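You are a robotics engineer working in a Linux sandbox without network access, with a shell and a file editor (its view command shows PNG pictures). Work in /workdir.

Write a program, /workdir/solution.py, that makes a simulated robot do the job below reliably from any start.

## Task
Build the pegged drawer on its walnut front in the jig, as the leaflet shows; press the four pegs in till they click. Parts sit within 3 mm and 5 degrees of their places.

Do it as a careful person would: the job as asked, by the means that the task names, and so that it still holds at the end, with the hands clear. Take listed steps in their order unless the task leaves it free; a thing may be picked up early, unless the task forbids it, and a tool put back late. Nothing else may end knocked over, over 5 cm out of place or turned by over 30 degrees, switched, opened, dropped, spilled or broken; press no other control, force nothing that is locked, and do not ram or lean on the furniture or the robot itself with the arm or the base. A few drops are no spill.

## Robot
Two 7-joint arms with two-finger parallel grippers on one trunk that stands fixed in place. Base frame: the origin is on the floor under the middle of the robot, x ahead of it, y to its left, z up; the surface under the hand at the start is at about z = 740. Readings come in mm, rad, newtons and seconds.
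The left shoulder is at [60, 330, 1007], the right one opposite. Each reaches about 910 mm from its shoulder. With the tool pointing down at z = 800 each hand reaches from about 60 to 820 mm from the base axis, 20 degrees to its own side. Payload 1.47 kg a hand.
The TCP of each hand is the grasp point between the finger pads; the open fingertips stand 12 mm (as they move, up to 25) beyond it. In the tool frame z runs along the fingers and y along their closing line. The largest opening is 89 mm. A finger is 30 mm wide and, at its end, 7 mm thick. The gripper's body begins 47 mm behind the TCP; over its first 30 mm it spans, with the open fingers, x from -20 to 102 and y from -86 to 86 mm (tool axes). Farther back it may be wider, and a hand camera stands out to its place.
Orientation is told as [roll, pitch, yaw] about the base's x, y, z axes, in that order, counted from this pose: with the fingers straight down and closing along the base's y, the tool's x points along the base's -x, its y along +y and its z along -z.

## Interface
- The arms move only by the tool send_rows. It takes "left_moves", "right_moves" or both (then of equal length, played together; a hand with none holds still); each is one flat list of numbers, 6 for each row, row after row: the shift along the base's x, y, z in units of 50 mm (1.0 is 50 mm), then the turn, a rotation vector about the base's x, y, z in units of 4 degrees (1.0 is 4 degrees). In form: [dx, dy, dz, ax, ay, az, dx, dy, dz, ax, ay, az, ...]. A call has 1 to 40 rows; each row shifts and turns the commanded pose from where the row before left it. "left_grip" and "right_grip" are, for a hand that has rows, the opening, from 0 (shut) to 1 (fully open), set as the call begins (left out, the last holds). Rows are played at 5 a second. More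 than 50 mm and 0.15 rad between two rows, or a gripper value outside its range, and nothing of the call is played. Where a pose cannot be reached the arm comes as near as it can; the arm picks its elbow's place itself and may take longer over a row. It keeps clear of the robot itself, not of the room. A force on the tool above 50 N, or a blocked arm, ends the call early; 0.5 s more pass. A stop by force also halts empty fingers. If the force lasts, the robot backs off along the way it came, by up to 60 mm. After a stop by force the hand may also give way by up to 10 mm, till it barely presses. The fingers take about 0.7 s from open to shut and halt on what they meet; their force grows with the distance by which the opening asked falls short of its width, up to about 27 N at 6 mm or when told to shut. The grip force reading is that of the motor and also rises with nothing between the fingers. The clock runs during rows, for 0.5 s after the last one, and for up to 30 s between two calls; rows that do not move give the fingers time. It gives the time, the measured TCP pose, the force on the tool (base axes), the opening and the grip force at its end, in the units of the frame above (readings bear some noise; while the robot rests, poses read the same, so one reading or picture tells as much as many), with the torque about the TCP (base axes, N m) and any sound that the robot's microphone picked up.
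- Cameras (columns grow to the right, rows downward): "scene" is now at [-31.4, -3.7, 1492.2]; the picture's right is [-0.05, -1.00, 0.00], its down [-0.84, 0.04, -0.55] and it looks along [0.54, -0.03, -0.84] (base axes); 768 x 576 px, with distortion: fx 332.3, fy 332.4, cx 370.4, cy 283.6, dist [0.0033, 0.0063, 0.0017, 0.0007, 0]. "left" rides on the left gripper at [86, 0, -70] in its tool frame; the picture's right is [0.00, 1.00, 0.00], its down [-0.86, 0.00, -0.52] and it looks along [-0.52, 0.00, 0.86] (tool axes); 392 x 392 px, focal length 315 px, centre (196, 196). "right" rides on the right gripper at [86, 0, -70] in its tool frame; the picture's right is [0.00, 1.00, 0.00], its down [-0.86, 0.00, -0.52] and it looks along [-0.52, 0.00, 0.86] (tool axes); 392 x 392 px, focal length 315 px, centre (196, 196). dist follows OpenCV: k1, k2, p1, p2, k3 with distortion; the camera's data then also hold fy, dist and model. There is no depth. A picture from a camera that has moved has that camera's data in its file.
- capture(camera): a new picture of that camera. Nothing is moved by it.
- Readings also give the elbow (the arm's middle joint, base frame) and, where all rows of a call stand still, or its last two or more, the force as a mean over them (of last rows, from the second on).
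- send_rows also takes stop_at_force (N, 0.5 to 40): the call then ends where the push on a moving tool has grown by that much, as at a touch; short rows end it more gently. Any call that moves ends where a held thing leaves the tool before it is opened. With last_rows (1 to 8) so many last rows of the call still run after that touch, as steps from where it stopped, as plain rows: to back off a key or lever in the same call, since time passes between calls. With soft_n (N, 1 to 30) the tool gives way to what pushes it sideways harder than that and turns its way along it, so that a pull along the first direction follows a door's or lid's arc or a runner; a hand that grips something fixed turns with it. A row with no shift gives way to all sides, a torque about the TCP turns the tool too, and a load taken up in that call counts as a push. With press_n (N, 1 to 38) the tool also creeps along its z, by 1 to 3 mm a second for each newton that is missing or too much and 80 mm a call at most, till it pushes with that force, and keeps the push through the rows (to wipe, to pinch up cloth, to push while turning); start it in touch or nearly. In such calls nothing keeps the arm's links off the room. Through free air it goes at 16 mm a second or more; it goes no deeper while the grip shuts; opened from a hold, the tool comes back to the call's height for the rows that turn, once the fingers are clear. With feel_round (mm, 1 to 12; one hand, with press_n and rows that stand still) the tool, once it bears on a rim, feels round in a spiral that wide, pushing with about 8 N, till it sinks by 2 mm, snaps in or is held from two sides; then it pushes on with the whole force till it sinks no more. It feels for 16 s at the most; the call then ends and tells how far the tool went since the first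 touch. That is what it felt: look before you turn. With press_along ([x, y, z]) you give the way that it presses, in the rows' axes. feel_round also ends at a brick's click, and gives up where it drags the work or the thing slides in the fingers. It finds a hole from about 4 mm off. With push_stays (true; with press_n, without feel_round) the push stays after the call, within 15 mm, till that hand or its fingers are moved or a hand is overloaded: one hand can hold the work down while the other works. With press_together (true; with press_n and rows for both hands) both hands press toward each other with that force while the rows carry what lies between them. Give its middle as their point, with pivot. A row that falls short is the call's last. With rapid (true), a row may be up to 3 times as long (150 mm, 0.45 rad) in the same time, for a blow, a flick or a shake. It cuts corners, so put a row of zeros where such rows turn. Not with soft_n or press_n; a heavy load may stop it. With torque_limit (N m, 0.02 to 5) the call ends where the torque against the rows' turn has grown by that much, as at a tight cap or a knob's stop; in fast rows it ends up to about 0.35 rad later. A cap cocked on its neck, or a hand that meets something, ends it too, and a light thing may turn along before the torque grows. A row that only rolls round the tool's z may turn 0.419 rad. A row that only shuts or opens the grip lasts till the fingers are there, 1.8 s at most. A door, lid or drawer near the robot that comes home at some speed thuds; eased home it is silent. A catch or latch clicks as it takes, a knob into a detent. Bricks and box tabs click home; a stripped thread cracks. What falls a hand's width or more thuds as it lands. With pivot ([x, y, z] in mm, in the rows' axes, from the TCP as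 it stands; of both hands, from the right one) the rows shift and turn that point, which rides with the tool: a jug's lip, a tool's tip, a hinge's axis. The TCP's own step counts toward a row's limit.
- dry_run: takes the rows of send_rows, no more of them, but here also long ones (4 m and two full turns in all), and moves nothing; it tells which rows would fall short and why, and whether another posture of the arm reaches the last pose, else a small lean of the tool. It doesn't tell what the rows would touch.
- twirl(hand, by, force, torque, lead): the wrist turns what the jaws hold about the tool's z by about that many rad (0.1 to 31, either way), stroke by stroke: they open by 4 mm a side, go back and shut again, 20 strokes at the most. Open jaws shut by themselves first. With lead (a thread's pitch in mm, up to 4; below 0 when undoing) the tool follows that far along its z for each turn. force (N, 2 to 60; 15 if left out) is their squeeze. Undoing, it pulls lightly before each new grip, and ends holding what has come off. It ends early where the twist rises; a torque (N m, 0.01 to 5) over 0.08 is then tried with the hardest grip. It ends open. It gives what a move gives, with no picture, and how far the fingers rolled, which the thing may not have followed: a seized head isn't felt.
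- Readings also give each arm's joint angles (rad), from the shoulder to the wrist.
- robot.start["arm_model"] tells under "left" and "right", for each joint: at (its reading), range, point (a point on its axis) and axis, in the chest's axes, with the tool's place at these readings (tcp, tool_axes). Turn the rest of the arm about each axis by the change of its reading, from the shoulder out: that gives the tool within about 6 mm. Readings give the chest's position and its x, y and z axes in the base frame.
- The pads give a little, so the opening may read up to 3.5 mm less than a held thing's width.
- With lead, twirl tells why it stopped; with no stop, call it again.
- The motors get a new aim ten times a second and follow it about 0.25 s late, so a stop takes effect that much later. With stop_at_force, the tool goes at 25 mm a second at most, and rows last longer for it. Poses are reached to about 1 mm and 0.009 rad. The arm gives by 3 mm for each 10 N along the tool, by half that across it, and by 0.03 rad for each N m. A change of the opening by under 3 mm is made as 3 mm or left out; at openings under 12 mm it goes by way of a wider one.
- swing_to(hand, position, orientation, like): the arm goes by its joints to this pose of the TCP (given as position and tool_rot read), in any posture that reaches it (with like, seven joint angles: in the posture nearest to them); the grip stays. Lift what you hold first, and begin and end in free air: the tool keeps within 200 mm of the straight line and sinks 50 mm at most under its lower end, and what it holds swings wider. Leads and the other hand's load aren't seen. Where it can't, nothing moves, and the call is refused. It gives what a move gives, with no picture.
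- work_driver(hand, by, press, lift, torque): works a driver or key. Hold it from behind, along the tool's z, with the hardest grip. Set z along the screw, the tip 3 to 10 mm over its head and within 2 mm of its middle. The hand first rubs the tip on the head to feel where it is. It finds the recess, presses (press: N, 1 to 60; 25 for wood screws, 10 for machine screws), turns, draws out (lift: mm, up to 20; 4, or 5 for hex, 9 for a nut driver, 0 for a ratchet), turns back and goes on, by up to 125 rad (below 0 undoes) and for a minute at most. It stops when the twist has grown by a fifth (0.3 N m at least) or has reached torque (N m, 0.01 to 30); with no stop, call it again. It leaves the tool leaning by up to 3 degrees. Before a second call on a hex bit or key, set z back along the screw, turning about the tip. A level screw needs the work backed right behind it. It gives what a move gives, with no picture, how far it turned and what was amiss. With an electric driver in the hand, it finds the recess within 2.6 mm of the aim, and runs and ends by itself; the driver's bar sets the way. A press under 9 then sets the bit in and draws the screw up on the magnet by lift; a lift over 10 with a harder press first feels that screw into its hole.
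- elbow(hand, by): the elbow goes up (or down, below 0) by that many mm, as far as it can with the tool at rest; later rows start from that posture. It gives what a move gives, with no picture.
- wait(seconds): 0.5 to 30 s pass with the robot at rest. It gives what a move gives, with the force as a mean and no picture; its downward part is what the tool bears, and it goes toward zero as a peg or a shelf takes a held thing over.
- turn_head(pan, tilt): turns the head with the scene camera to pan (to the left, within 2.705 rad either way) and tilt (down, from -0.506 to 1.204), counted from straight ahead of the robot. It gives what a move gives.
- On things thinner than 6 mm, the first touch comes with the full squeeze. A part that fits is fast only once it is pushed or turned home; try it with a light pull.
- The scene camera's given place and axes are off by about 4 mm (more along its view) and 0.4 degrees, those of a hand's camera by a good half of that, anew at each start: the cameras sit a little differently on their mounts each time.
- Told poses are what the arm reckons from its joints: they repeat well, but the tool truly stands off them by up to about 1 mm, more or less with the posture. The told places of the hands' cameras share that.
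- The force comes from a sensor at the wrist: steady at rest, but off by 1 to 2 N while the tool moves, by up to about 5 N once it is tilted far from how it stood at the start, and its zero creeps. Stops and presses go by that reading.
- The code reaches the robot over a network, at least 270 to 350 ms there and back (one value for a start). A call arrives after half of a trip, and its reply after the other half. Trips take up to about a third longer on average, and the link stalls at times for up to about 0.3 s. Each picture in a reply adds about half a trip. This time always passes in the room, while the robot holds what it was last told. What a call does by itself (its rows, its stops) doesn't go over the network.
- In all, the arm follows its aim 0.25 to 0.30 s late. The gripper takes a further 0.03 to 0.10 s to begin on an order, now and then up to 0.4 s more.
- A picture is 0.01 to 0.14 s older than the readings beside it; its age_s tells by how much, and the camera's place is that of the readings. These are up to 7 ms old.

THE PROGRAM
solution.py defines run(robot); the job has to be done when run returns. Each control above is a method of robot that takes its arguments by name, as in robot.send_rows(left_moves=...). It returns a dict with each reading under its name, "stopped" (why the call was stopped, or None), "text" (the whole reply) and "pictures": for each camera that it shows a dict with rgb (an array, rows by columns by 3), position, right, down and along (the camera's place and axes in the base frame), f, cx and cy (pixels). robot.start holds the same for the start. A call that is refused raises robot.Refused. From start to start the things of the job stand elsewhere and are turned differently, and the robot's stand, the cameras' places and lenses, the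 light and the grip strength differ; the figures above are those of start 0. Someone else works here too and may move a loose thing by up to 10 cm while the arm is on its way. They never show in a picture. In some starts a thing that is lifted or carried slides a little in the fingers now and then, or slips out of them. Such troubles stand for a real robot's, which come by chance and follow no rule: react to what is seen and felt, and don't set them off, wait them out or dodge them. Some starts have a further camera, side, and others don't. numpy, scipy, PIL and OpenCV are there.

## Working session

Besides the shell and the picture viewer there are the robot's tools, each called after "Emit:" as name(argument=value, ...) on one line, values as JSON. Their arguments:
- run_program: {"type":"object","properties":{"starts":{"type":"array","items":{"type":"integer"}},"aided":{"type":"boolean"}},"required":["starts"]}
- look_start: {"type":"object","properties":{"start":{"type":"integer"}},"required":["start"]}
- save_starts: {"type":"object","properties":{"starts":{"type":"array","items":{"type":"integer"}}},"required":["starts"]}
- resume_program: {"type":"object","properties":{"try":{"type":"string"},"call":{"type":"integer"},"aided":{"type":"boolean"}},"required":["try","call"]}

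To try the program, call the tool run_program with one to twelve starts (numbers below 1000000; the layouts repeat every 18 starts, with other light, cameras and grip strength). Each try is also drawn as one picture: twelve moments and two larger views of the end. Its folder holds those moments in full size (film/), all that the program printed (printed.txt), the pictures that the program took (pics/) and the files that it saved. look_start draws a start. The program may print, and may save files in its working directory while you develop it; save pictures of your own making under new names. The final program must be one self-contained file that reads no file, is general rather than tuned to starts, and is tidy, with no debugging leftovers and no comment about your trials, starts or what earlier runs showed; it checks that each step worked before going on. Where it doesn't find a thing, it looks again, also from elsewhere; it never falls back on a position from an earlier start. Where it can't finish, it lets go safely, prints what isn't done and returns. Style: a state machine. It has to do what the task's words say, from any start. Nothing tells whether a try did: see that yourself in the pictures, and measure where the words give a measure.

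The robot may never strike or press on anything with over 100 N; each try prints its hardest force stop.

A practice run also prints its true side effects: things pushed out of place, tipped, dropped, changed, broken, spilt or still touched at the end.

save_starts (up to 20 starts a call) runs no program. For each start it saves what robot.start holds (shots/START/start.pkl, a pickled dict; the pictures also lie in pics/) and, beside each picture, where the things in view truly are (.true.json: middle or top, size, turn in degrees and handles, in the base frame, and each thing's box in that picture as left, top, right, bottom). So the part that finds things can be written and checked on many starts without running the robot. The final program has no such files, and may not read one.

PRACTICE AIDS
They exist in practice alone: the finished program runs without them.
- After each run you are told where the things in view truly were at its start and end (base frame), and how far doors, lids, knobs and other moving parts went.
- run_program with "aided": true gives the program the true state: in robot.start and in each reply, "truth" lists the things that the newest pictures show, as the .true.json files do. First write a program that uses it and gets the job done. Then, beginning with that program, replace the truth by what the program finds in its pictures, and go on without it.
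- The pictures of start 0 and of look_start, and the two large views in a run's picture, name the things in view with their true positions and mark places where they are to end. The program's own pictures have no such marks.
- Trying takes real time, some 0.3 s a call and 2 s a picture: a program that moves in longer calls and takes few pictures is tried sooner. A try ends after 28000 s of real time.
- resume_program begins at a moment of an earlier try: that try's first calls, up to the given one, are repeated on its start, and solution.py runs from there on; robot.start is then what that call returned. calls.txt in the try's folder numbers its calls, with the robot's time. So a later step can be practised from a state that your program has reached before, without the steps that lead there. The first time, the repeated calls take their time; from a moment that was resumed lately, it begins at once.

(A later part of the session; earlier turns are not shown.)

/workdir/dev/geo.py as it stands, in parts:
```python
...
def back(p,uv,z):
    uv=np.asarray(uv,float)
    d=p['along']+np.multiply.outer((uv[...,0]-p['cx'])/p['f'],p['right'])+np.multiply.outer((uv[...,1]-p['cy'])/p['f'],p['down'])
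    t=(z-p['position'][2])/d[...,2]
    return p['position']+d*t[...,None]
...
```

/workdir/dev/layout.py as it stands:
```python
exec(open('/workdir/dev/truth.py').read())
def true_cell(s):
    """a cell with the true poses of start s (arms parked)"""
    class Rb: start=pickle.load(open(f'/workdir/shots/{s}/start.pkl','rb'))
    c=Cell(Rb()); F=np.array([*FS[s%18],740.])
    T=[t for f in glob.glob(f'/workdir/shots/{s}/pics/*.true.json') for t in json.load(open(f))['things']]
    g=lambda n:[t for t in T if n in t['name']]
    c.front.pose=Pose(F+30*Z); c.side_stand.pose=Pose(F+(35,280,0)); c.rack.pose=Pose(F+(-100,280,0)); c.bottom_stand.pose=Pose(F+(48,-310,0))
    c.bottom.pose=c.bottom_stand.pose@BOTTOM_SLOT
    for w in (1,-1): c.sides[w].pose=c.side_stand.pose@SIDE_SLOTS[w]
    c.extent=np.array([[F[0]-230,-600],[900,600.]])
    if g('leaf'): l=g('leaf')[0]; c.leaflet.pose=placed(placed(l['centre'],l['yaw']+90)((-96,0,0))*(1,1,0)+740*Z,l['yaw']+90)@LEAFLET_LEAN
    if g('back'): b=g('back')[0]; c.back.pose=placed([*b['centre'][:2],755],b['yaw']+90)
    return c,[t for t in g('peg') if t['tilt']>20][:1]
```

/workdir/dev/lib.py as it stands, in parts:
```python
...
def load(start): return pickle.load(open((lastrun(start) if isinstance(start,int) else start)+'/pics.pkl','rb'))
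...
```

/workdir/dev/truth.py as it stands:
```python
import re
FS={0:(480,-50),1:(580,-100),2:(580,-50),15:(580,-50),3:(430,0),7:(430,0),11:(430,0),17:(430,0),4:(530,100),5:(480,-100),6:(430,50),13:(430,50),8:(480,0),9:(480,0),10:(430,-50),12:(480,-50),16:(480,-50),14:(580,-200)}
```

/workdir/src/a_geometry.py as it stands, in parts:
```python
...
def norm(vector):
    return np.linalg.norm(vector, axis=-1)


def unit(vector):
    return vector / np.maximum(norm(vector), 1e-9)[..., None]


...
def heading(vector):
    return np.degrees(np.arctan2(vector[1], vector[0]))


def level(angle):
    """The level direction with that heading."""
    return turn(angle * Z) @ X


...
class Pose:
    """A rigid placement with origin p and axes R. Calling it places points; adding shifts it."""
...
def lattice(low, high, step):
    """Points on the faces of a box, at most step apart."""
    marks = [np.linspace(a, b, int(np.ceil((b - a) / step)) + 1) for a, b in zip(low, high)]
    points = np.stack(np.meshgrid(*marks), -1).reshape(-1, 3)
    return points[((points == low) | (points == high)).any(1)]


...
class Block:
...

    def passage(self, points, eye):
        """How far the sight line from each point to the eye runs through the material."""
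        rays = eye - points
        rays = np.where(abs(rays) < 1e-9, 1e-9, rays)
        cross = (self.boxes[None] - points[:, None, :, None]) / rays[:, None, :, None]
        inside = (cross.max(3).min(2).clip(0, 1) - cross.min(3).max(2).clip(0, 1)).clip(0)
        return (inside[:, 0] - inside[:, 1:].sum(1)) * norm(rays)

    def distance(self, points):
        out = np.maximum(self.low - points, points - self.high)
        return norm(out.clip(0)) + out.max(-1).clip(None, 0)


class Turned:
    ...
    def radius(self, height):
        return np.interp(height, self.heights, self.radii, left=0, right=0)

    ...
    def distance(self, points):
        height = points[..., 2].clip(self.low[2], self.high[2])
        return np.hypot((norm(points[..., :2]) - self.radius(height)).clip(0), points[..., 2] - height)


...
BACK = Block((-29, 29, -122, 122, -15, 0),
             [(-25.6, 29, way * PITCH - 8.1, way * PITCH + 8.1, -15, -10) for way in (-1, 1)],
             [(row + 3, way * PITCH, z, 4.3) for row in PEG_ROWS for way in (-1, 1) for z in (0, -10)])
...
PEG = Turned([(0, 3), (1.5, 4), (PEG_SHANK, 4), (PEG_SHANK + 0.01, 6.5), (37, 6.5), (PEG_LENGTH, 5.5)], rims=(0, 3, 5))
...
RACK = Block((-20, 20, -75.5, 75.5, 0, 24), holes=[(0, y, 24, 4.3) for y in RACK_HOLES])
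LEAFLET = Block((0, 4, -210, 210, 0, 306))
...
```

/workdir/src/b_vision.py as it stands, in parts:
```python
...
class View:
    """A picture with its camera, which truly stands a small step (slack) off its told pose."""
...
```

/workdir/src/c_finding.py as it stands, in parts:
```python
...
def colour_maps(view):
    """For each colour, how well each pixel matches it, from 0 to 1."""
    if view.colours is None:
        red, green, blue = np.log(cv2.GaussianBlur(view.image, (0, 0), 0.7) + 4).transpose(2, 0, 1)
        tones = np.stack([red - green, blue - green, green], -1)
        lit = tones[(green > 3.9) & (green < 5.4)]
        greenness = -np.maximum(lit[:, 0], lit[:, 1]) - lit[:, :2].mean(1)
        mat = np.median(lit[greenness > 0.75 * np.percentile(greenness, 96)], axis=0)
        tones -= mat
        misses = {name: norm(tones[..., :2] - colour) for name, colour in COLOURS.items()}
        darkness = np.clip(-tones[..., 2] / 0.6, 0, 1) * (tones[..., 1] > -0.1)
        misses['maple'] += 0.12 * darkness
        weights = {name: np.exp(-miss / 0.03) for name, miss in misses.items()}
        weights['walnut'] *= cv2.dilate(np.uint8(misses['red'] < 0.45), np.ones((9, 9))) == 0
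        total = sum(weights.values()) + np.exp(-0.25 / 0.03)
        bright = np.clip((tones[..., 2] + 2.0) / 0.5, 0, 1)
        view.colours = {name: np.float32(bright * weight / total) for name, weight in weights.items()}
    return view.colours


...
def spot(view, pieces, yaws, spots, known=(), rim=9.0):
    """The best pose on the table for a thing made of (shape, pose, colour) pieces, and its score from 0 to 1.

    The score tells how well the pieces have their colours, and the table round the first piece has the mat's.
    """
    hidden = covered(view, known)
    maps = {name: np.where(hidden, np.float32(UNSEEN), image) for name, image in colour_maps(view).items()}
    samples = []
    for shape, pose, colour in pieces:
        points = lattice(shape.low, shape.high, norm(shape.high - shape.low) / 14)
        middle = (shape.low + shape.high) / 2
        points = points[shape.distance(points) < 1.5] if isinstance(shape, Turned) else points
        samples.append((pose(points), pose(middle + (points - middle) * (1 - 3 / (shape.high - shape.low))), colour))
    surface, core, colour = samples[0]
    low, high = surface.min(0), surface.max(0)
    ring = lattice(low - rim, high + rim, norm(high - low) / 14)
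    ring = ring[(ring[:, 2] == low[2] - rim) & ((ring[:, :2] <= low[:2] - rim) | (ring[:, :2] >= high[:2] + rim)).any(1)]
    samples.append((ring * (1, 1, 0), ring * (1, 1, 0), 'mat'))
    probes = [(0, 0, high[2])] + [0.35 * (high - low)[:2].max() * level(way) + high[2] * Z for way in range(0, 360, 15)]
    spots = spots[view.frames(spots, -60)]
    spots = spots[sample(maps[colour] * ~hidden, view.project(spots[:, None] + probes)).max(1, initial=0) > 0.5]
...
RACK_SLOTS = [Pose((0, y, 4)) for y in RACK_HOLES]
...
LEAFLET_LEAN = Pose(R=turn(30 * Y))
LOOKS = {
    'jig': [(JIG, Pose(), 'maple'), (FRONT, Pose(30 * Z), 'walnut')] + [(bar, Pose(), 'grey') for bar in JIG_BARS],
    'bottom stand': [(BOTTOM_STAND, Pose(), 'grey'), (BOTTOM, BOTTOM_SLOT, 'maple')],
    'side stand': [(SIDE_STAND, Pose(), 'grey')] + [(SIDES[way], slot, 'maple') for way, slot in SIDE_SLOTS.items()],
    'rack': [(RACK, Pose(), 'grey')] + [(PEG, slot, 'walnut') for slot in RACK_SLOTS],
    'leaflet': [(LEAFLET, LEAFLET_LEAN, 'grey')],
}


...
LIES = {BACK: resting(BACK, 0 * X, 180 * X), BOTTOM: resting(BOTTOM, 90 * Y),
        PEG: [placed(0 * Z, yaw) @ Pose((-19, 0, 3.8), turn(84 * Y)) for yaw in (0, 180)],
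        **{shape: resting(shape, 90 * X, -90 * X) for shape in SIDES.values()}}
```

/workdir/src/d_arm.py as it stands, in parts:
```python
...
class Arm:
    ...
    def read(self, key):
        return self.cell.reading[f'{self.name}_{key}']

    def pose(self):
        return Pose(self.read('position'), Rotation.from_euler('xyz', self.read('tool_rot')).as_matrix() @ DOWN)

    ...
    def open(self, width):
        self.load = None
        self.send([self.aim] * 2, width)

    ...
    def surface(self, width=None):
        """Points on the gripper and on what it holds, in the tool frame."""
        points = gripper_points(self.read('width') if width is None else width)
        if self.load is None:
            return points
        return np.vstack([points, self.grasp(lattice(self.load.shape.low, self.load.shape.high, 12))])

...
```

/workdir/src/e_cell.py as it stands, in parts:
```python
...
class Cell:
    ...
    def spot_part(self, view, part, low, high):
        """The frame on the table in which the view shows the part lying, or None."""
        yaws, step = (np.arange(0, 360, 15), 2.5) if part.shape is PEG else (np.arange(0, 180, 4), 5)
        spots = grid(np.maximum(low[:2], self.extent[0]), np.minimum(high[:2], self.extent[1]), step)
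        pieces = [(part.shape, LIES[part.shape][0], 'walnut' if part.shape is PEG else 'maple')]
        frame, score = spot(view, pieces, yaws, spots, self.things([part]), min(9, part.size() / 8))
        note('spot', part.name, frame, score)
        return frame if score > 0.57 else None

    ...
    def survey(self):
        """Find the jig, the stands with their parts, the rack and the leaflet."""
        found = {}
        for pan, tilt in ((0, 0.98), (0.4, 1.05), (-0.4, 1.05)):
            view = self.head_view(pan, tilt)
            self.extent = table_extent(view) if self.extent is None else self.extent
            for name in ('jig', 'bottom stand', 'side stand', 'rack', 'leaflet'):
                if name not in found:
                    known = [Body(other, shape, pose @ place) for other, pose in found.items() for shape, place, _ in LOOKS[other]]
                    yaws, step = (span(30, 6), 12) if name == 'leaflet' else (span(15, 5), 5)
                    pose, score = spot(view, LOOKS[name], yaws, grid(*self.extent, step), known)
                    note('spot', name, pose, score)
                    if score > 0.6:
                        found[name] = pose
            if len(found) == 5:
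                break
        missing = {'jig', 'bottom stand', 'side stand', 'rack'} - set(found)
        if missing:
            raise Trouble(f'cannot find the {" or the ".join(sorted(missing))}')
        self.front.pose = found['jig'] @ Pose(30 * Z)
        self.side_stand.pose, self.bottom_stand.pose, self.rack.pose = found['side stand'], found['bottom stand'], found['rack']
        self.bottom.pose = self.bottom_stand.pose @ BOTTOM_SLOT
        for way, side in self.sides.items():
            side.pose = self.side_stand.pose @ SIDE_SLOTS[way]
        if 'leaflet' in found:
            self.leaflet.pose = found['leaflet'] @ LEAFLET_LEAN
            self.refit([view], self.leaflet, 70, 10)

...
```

View /workdir/tmp/m.png

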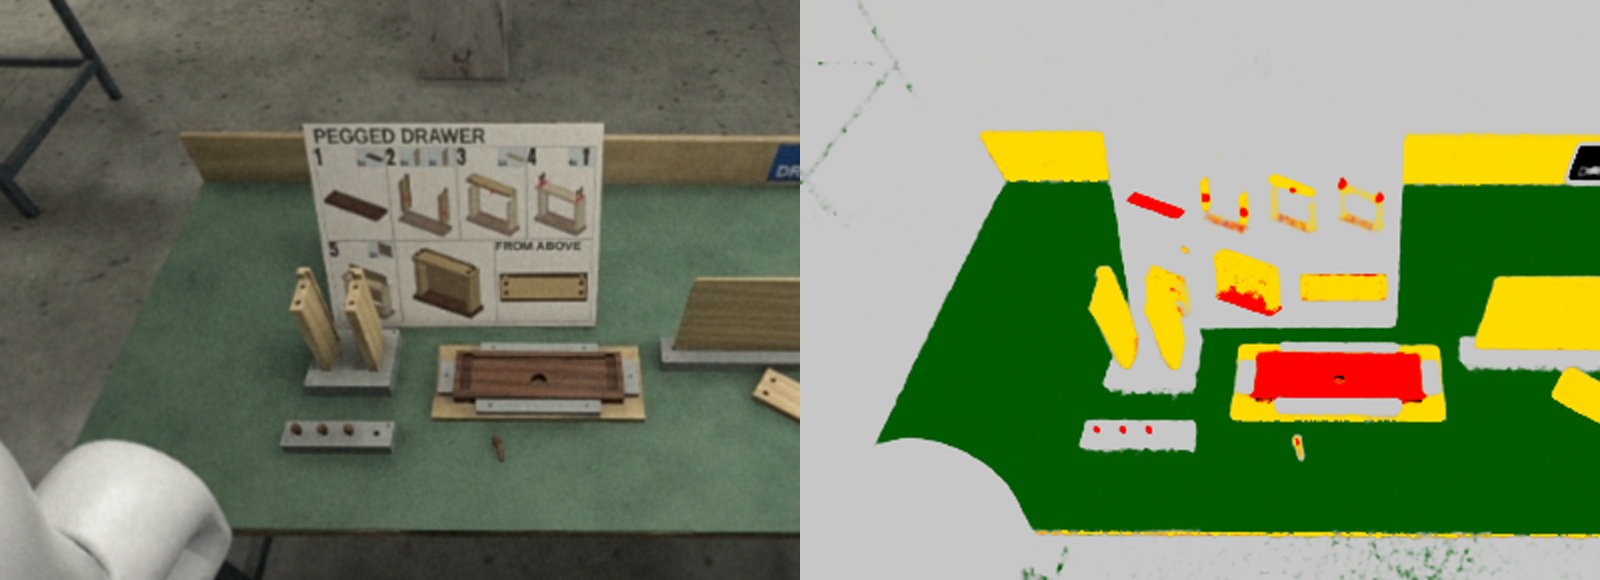

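```bash
cd /workdir; cat > tmp/e.py <<'E'
import sys; sys.path.insert(0,'/workdir/dev'); from ed import *
rep('c','''        view.colours = {name: np.float32(bright * weight / total) for name, weight in weights.items()}
''','''        weights['peg'] = weights['walnut'] + 0.8 * weights['maple'] + 0.6 * weights['grey']     # a peg's colour blurs with the mat's
        view.colours = {name: np.float32(bright * weight / total) for name, weight in weights.items()}
''')
rep('c','''    'rack': [(RACK, Pose(), 'grey')] + [(PEG, slot, 'walnut') for slot in RACK_SLOTS],
    'leaflet': [(LEAFLET, LEAFLET_LEAN, 'grey')],
''','''    'leaflet': [(LEAFLET, LEAFLET_LEAN, 'grey')],
    'rack': [(RACK, Pose(), 'grey')] + [(PEG, slot, 'peg') for slot in RACK_SLOTS],
''')
rep('e',"for name in ('jig', 'bottom stand', 'side stand', 'rack', 'leaflet'):","for name in LOOKS:")
rep('e',"'walnut' if part.shape is PEG else 'maple'","'peg' if part.shape is PEG else 'maple'")
E
python3 tmp/e.py; cat > tmp/a.py <<'E'
exec(open('/workdir/dev/lib.py').read()); exec(open('/workdir/dev/layout.py').read())
import time
def note(k,*a):
    if k=='spot': print(a[0][:4],'%.2f'%a[2],end=' ')
for s in map(int,sys.argv[1:]):
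    d=pickle.load(open(f'runs/012_start{s}/pics.pkl','rb'))[0]
    tc,tp=true_cell(s); c,_=true_cell(s); t=time.time()
    v=View(d['pic']); c.extent=None; c.head_view=lambda *a: v; c.back.pose=c.leaflet.pose=None
    print(s,end=': ')
    try: c.survey()
    except Trouble as e: print(e); continue
    print([int(norm(getattr(c,n).pose.p-getattr(tc,n).pose.p)) for n in('front','side_stand','bottom_stand','rack')],end=' ')
    f=c.spot_part(v,c.back,*c.extent); print(f and int(norm((f.p-tc.back.pose.p)[:2])),end=' ')
    c.back.pose=f and f@LIES[BACK][0]
    f=c.spot_part(v,c.pegs[0],*c.extent); print(f and (f.p[:2]-(tp[0]['centre'][:2] if tp else 0)).round(), f and heading(f.R[:,0]).round(), tp and tp[0]['yaw'],'%.0fs'%(time.time()-t))
E
python3 tmp/a.py 0 1 2 3 4 5 & python3 tmp/a.py 6 7 8 9 10 11 > tmp/o2; wait; cat tmp/o2
```

```text
0: jig 0.77 bott 0.92 side 0.94 leaf 0.82 rack 0.85 [4, 11, 1, 4] back 0.94 6 peg 0.86 [16.  0.] -150.0 164.0 23s
1: jig 0.80 bott 0.76 side 0.91 leaf 0.84 rack 0.84 [2, 10, 8, 2] back 0.86 6 peg 0.66 [ 835. -405.] -165.0 [] 26s
2: jig 0.83 bott 0.95 side 0.96 leaf 0.86 rack 0.84 [8, 5, 10, 5] back 0.90 12 peg 0.78 [10. -8.] -165.0 59.0 25s
3: jig 0.77 bott 0.91 side 0.94 leaf 0.84 rack 0.88 [14, 15, 13, 10] back 0.64 397 peg 0.68 [ 390. -401.] -135.0 [] 25s
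4: jig 0.68 bott 0.86 side 0.91 leaf 0.82 rack 0.83 [8, 11, 6, 15] back 0.73 6 peg 0.85 [ 11. -18.] 120.0 134.0 24s
5: jig 0.76 bott 0.92 side 0.90 leaf 0.84 rack 0.82 [16, 12, 19, 9] back 0.85 20 peg 0.66 [434.  39.] 15.0 [] 25s
6: jig 0.80 bott 0.92 side 0.93 leaf 0.80 rack 0.88 [2, 2, 0, 2] back 0.98 3 peg 0.83 [ 7. 19.] -135.0 -139.0 27s
7: jig 0.77 bott 0.92 side 0.93 leaf 0.85 rack 0.86 [5, 5, 7, 5] back 0.88 3 peg 0.88 [2. 6.] -165.0 -55.0 25s
8: jig 0.79 bott 0.95 side 0.95 leaf 0.87 rack 0.87 [6, 12, 3, 11] back 0.97 4 peg 0.86 [20.  8.] -165.0 77.0 23s
9: jig 0.77 bott 0.86 side 0.93 leaf 0.83 rack 0.82 [2, 6, 2, 2] back 0.67 3 peg 0.78 [ 8. 19.] -75.0 124.0 24s
10: jig 0.78 bott 0.89 side 0.93 leaf 0.85 rack 0.88 [5, 12, 6, 5] back 0.67 353 peg 0.75 [ 413. -313.] -150.0 [] 25s
11: jig 0.79 bott 0.87 side 0.93 leaf 0.87 rack 0.82 [3, 3, 5, 3] back 0.81 4 peg 0.79 [25. -3.] 165.0 92.0 25s
```

```bash
cd /workdir; cat > tmp/e.py <<'E'
import sys; sys.path.insert(0,'/workdir/dev'); from ed import *
rep('a','''    def passage(self, points, eye):
        """How far the sight''','''    def skin(self, step):
        return lattice(self.low, self.high, step)

    def passage(self, points, eye):
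        """How far the sight''')
rep('a','''    def passage(self, points, eye):
        rays = unit(eye - points)''','''    def skin(self, step):
        heights = np.linspace(self.low[2], self.high[2], int((self.high[2] - self.low[2]) / step) + 2)
        return np.vstack([heights[:, None] * Z + self.radius(heights)[:, None] * level(way) for way in range(0, 360, 45)])

    def passage(self, points, eye):
        rays = unit(eye - points)''')
rep('c','''        points = lattice(shape.low, shape.high, norm(shape.high - shape.low) / 14)
        middle = (shape.low + shape.high) / 2
        points = points[shape.distance(points) < 1.5] if isinstance(shape, Turned) else points
''','''        points, middle = shape.skin(norm(shape.high - shape.low) / 14), (shape.low + shape.high) / 2
''')
rep('d',"self.grasp(lattice(self.load.shape.low, self.load.shape.high, 12))","self.grasp(self.load.shape.skin(12))")
E
python3 tmp/e.py; sed -i 's/^    try: c.survey()/    try: c.extent=table_extent(v); c.leaflet.pose=tc.leaflet.pose/; s/^    f=c.spot_part(v,c.back.*//; s/^    c.back.pose=f and.*/    c.back.pose=tc.back.pose/' tmp/a.py; python3 tmp/a.py 0 2 4 6 & python3 tmp/a.py 7 8 9 11 > tmp/o2; wait; cat tmp/o2
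```

```text
0: [0, 0, 0, 0] peg 0.78 [3. 0.] -90.0 164.0 9s
2: [0, 0, 0, 0] peg 0.74 [ -87. -953.] 150.0 59.0 4s
4: [0, 0, 0, 0] peg 0.86 [ -4. -11.] -150.0 134.0 8s
6: [0, 0, 0, 0] peg 0.72 [-0.  2.] -90.0 -139.0 4s
7: [0, 0, 0, 0] peg 0.85 [-6.  3.] -165.0 -55.0 5s
8: [0, 0, 0, 0] peg 0.84 [-0.  8.] -30.0 77.0 6s
9: [0, 0, 0, 0] peg 0.81 [3. 4.] -165.0 124.0 5s
11: [0, 0, 0, 0] peg 0.74 [2. 2.] 165.0 92.0 5s
```

```bash
cd /workdir; sed -n 1,175p src/f_job.py
```

```text
# ---------------------------------------------------------------- fitting the parts

class Grip:
    """A hold on a part: the pads, that deep along the fingers, hold a point, and the tool leans about the closing line."""

    def __init__(self, cost, point, depth, yaw, lean, thickness):
        pose = tool_at((0, 0, 0), yaw, lean * level(yaw + 90))
        self.pose = pose + (point - pose(depth * Z))
        self.cost, self.thickness = cost, thickness
        self.opening = min(thickness + (13 if thickness == 13 else 20), OPEN)


DITHER = [(0, 0), (0, 0), (0, 0), (1, 1), (-1, -1), (-1, 1), (1, -1), (2, 0), (-2, 0), (0, 2), (0, -2), (0, 0)]


class Fitting:
    """The work of putting one part in its place."""

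    lift = approach = None      # how far the part is lifted; from how far the fingers come
    hover = 30                  # how far over its place the part is first held
    spins = (0,)                # the turns about z that leave the part as it is

    def __init__(self, cell, part):
        self.cell, self.part = cell, part
        self.arm = self.grip = self.watcher = self.post = None
        self.done = False

    def burden(self, arm, poses, opening, limit):
        """A cost for holding the tool at the poses, or infinity if it is impossible or above the limit."""
        if min(map(arm.chain.spare, poses)) < 12:
            return np.inf
        strain = max(map(arm.chain.strain, poses))
        if strain >= limit:
            return np.inf
        obstacles = self.cell.things([self.part]) + [Body('table', self.cell.table.shape, Pose(Z))]
        room = min(arm.room(pose, opening, obstacles) for pose in poses)
        return strain + 2 / (room + 1) if room > -0.5 else np.inf

    def plan(self, grips, places):
        """Choose the hand and the grip that can take the part and bring it to the places; tells whether there is one."""
        best, least = None, np.inf
        options = [(grip.cost + norm(self.part.pose.p - arm.chain.shoulder) / 150, arm, grip) for grip in grips for arm in self.cell.arms]
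        for cost, arm, grip in sorted(options, key=lambda option: option[0]):
            if cost >= least:
                break
            cost += self.burden(arm, [place @ grip.pose for place in places], grip.opening, least - cost)
            for spin in self.spins if cost < least else ():
                pose = self.part.pose @ placed(0 * Z, spin)
                tool = pose @ grip.pose
                if self.part.upright() or abs(tool.R[2, 1]) < 0.2:
                    total = cost + self.burden(arm, [tool, tool @ Pose(-25 * Z), tool + self.lift * Z], grip.opening, least - cost)
                    if total < least:
                        best, least = (arm, grip, pose), total
        if best:
            self.arm, self.grip, self.part.pose = best
            note('plan', self.part.name, self.arm.name, least, self.grip.pose)
        return bool(best)

    def watch(self):
        """Put the other hand where its camera sees the joint while the part is brought to it."""
        other, (points, cost, distance, place) = self.arm.other(), self.sight()
        if self.watcher and other.pose().near(self.post, 3, 2):
            return
        poses = [place, place + self.hover * Z] + ([] if self.arm.load else [self.part.pose + self.lift * Z])
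        ahead = [body for pose in poses for body in self.arm.bodies(pose @ self.grip.pose, self.grip.opening)]
        ahead += [Body('path', self.part.shape, pose) for pose in poses]
        marks = np.vstack([point + 12 * np.vstack([np.eye(3), -np.eye(3)[:2]]) + 3 * Z for point in points])
        self.watcher = None
        try:
            self.post = other.viewpoint(np.mean(points, axis=0), distance, cost, ahead, marks)
            other.travel(self.post, OPEN)
            self.watcher = other
        except Trouble as trouble:
            note('no watcher', trouble)
            other.park()

    def confirm(self, views):
        """Fit the part again where it waits to be taken; tells how well the pictures agree."""
        if self.part.upright() and self.part.shape is not BACK:
            return self.cell.refit(views, self.part, 3, 1, STANDING * self.wobble)
        return self.cell.refit_lying(views, self.part, 4)

    def take(self):
        """Grip the part as planned, after a last look at it from just above, and lift it."""
        arm, part, grip = self.arm, self.part, self.grip
        approach = grip.pose @ Pose(-self.approach * Z)
        arm.travel(part.pose @ approach, grip.opening)
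        before = part.pose
        if self.confirm([arm.look()]) < 0.5 or not part.pose.near(before, 8, 12):
            raise Trouble(f'the {part.name} is not where it was')
        goal = part.pose @ grip.pose
        arm.line(part.pose @ approach)
        if arm.feel(goal, 6, 4) and not arm.pose().near(goal, 2.5, 2):
            raise Trouble(f'the fingers met something above the {part.name}')
        if abs(arm.shut() - grip.thickness + 0.3) > 2:
            raise Trouble(f'the fingers missed the {part.name}')
        tool = arm.pose()
        part.pose = tool @ Pose((goal.local(tool.p) * (-1, 0, -1))) @ grip.pose.inverse()
        arm.hold(part)
        arm.line(tool + self.lift * Z, 8)

    def measure(self, key, slipped=False):
        """See how the part sits in the fingers, most exactly near its key point."""
        share = self.cell.measure(self.arm, self.partners(), self.watcher, self.part.pose(key), slipped)
        if share < 0.45:
            if slipped:
                raise Trouble(f'cannot see how the {self.part.name} sits in the fingers')
            self.measure(key, True)

    def bring(self, pose, key):
        """Carry the part over the pose given by the function, see how it hangs, and come down to just above."""
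        self.arm.travel((pose() + self.hover * Z) @ self.grip.pose)
        self.watch()
        self.measure(key, slipped=True)
        self.arm.settle(self.arm.carrying(pose() + 4 * Z))
        self.measure(key)

    def enter(self, pose, key, depth, dither=(0.3, 0.3)):
        """Lower the key point by depth below the pose where it meets the rim; if it catches, lift, aim anew and retry."""
        arm = self.arm
        for offset in DITHER:
            shift = self.cell.front.pose.R @ np.append(np.multiply(offset, dither), 0)
            arm.settle(arm.carrying(pose() + shift + 2.5 * Z))
            arm.send(arm.steps(arm.carrying(pose() + shift - depth * Z)))
            self.measure(key)
            miss = self.part.pose(key) - pose()(key)
            note('enter', self.part.name, miss, arm.read('wrist_force'))
            if miss[2] < -0.55 * depth:
                return
            arm.send(arm.steps(arm.aim + (depth + 2.5) * Z))
            self.measure(key)
        raise Trouble(f'the {self.part.name} does not go in')

    def let_go(self):
        arm = self.arm
        arm.open(self.grip.opening)
        arm.line(arm.pose() @ Pose(-self.approach * Z), 10)

    def push(self, top, sunk, forces):
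        """Press the part's top point down with shut fingers, to the height sunk; tells how far above that it stays."""
        arm, least = self.arm, np.inf
        now = tilt_and_yaw(arm.pose())[1]
        for yaw, lean in sorted(itertools.product(now + span(180, 30), span(20, 10)), key=lambda pair: abs(pair[1])):
            tool = Grip(0, top, fingertip(0), yaw, lean, 0).pose
            cost = abs(lean) / 5 + abs(yaw - now) / 90
            cost += self.burden(arm, [tool + 15 * Z, tool + (sunk - top[2]) * Z], 0, least - cost)
            if cost < least:
                pose, least = tool, cost
        if least == np.inf:
            raise Trouble(f'the {arm.name} hand cannot get at the {self.part.name} to press it')
        arm.travel(pose + 15 * Z, 0)
        arm.feel(pose + (sunk - top[2] - 8) * Z, 4, 3)
        snapped = arm.press(forces, sunk - 3)
        left = arm.tip()[2] - sunk
        arm.send(arm.straight(arm.aim + 30 * Z, 10))
        arm.aim = arm.pose()
        note('pushed', self.part.name, snapped, left)
        return snapped, left


class SideFitting(Fitting):
    lift, approach, wobble = 55, 55, 1

    def __init__(self, cell, way):
        super().__init__(cell, cell.sides[way])
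        self.way = way

    def place(self):
        return self.cell.front.pose @ Pose((5, self.way * PITCH, -HOUSING_DEPTH))

    def partners(self):
        return [self.cell.front]
```

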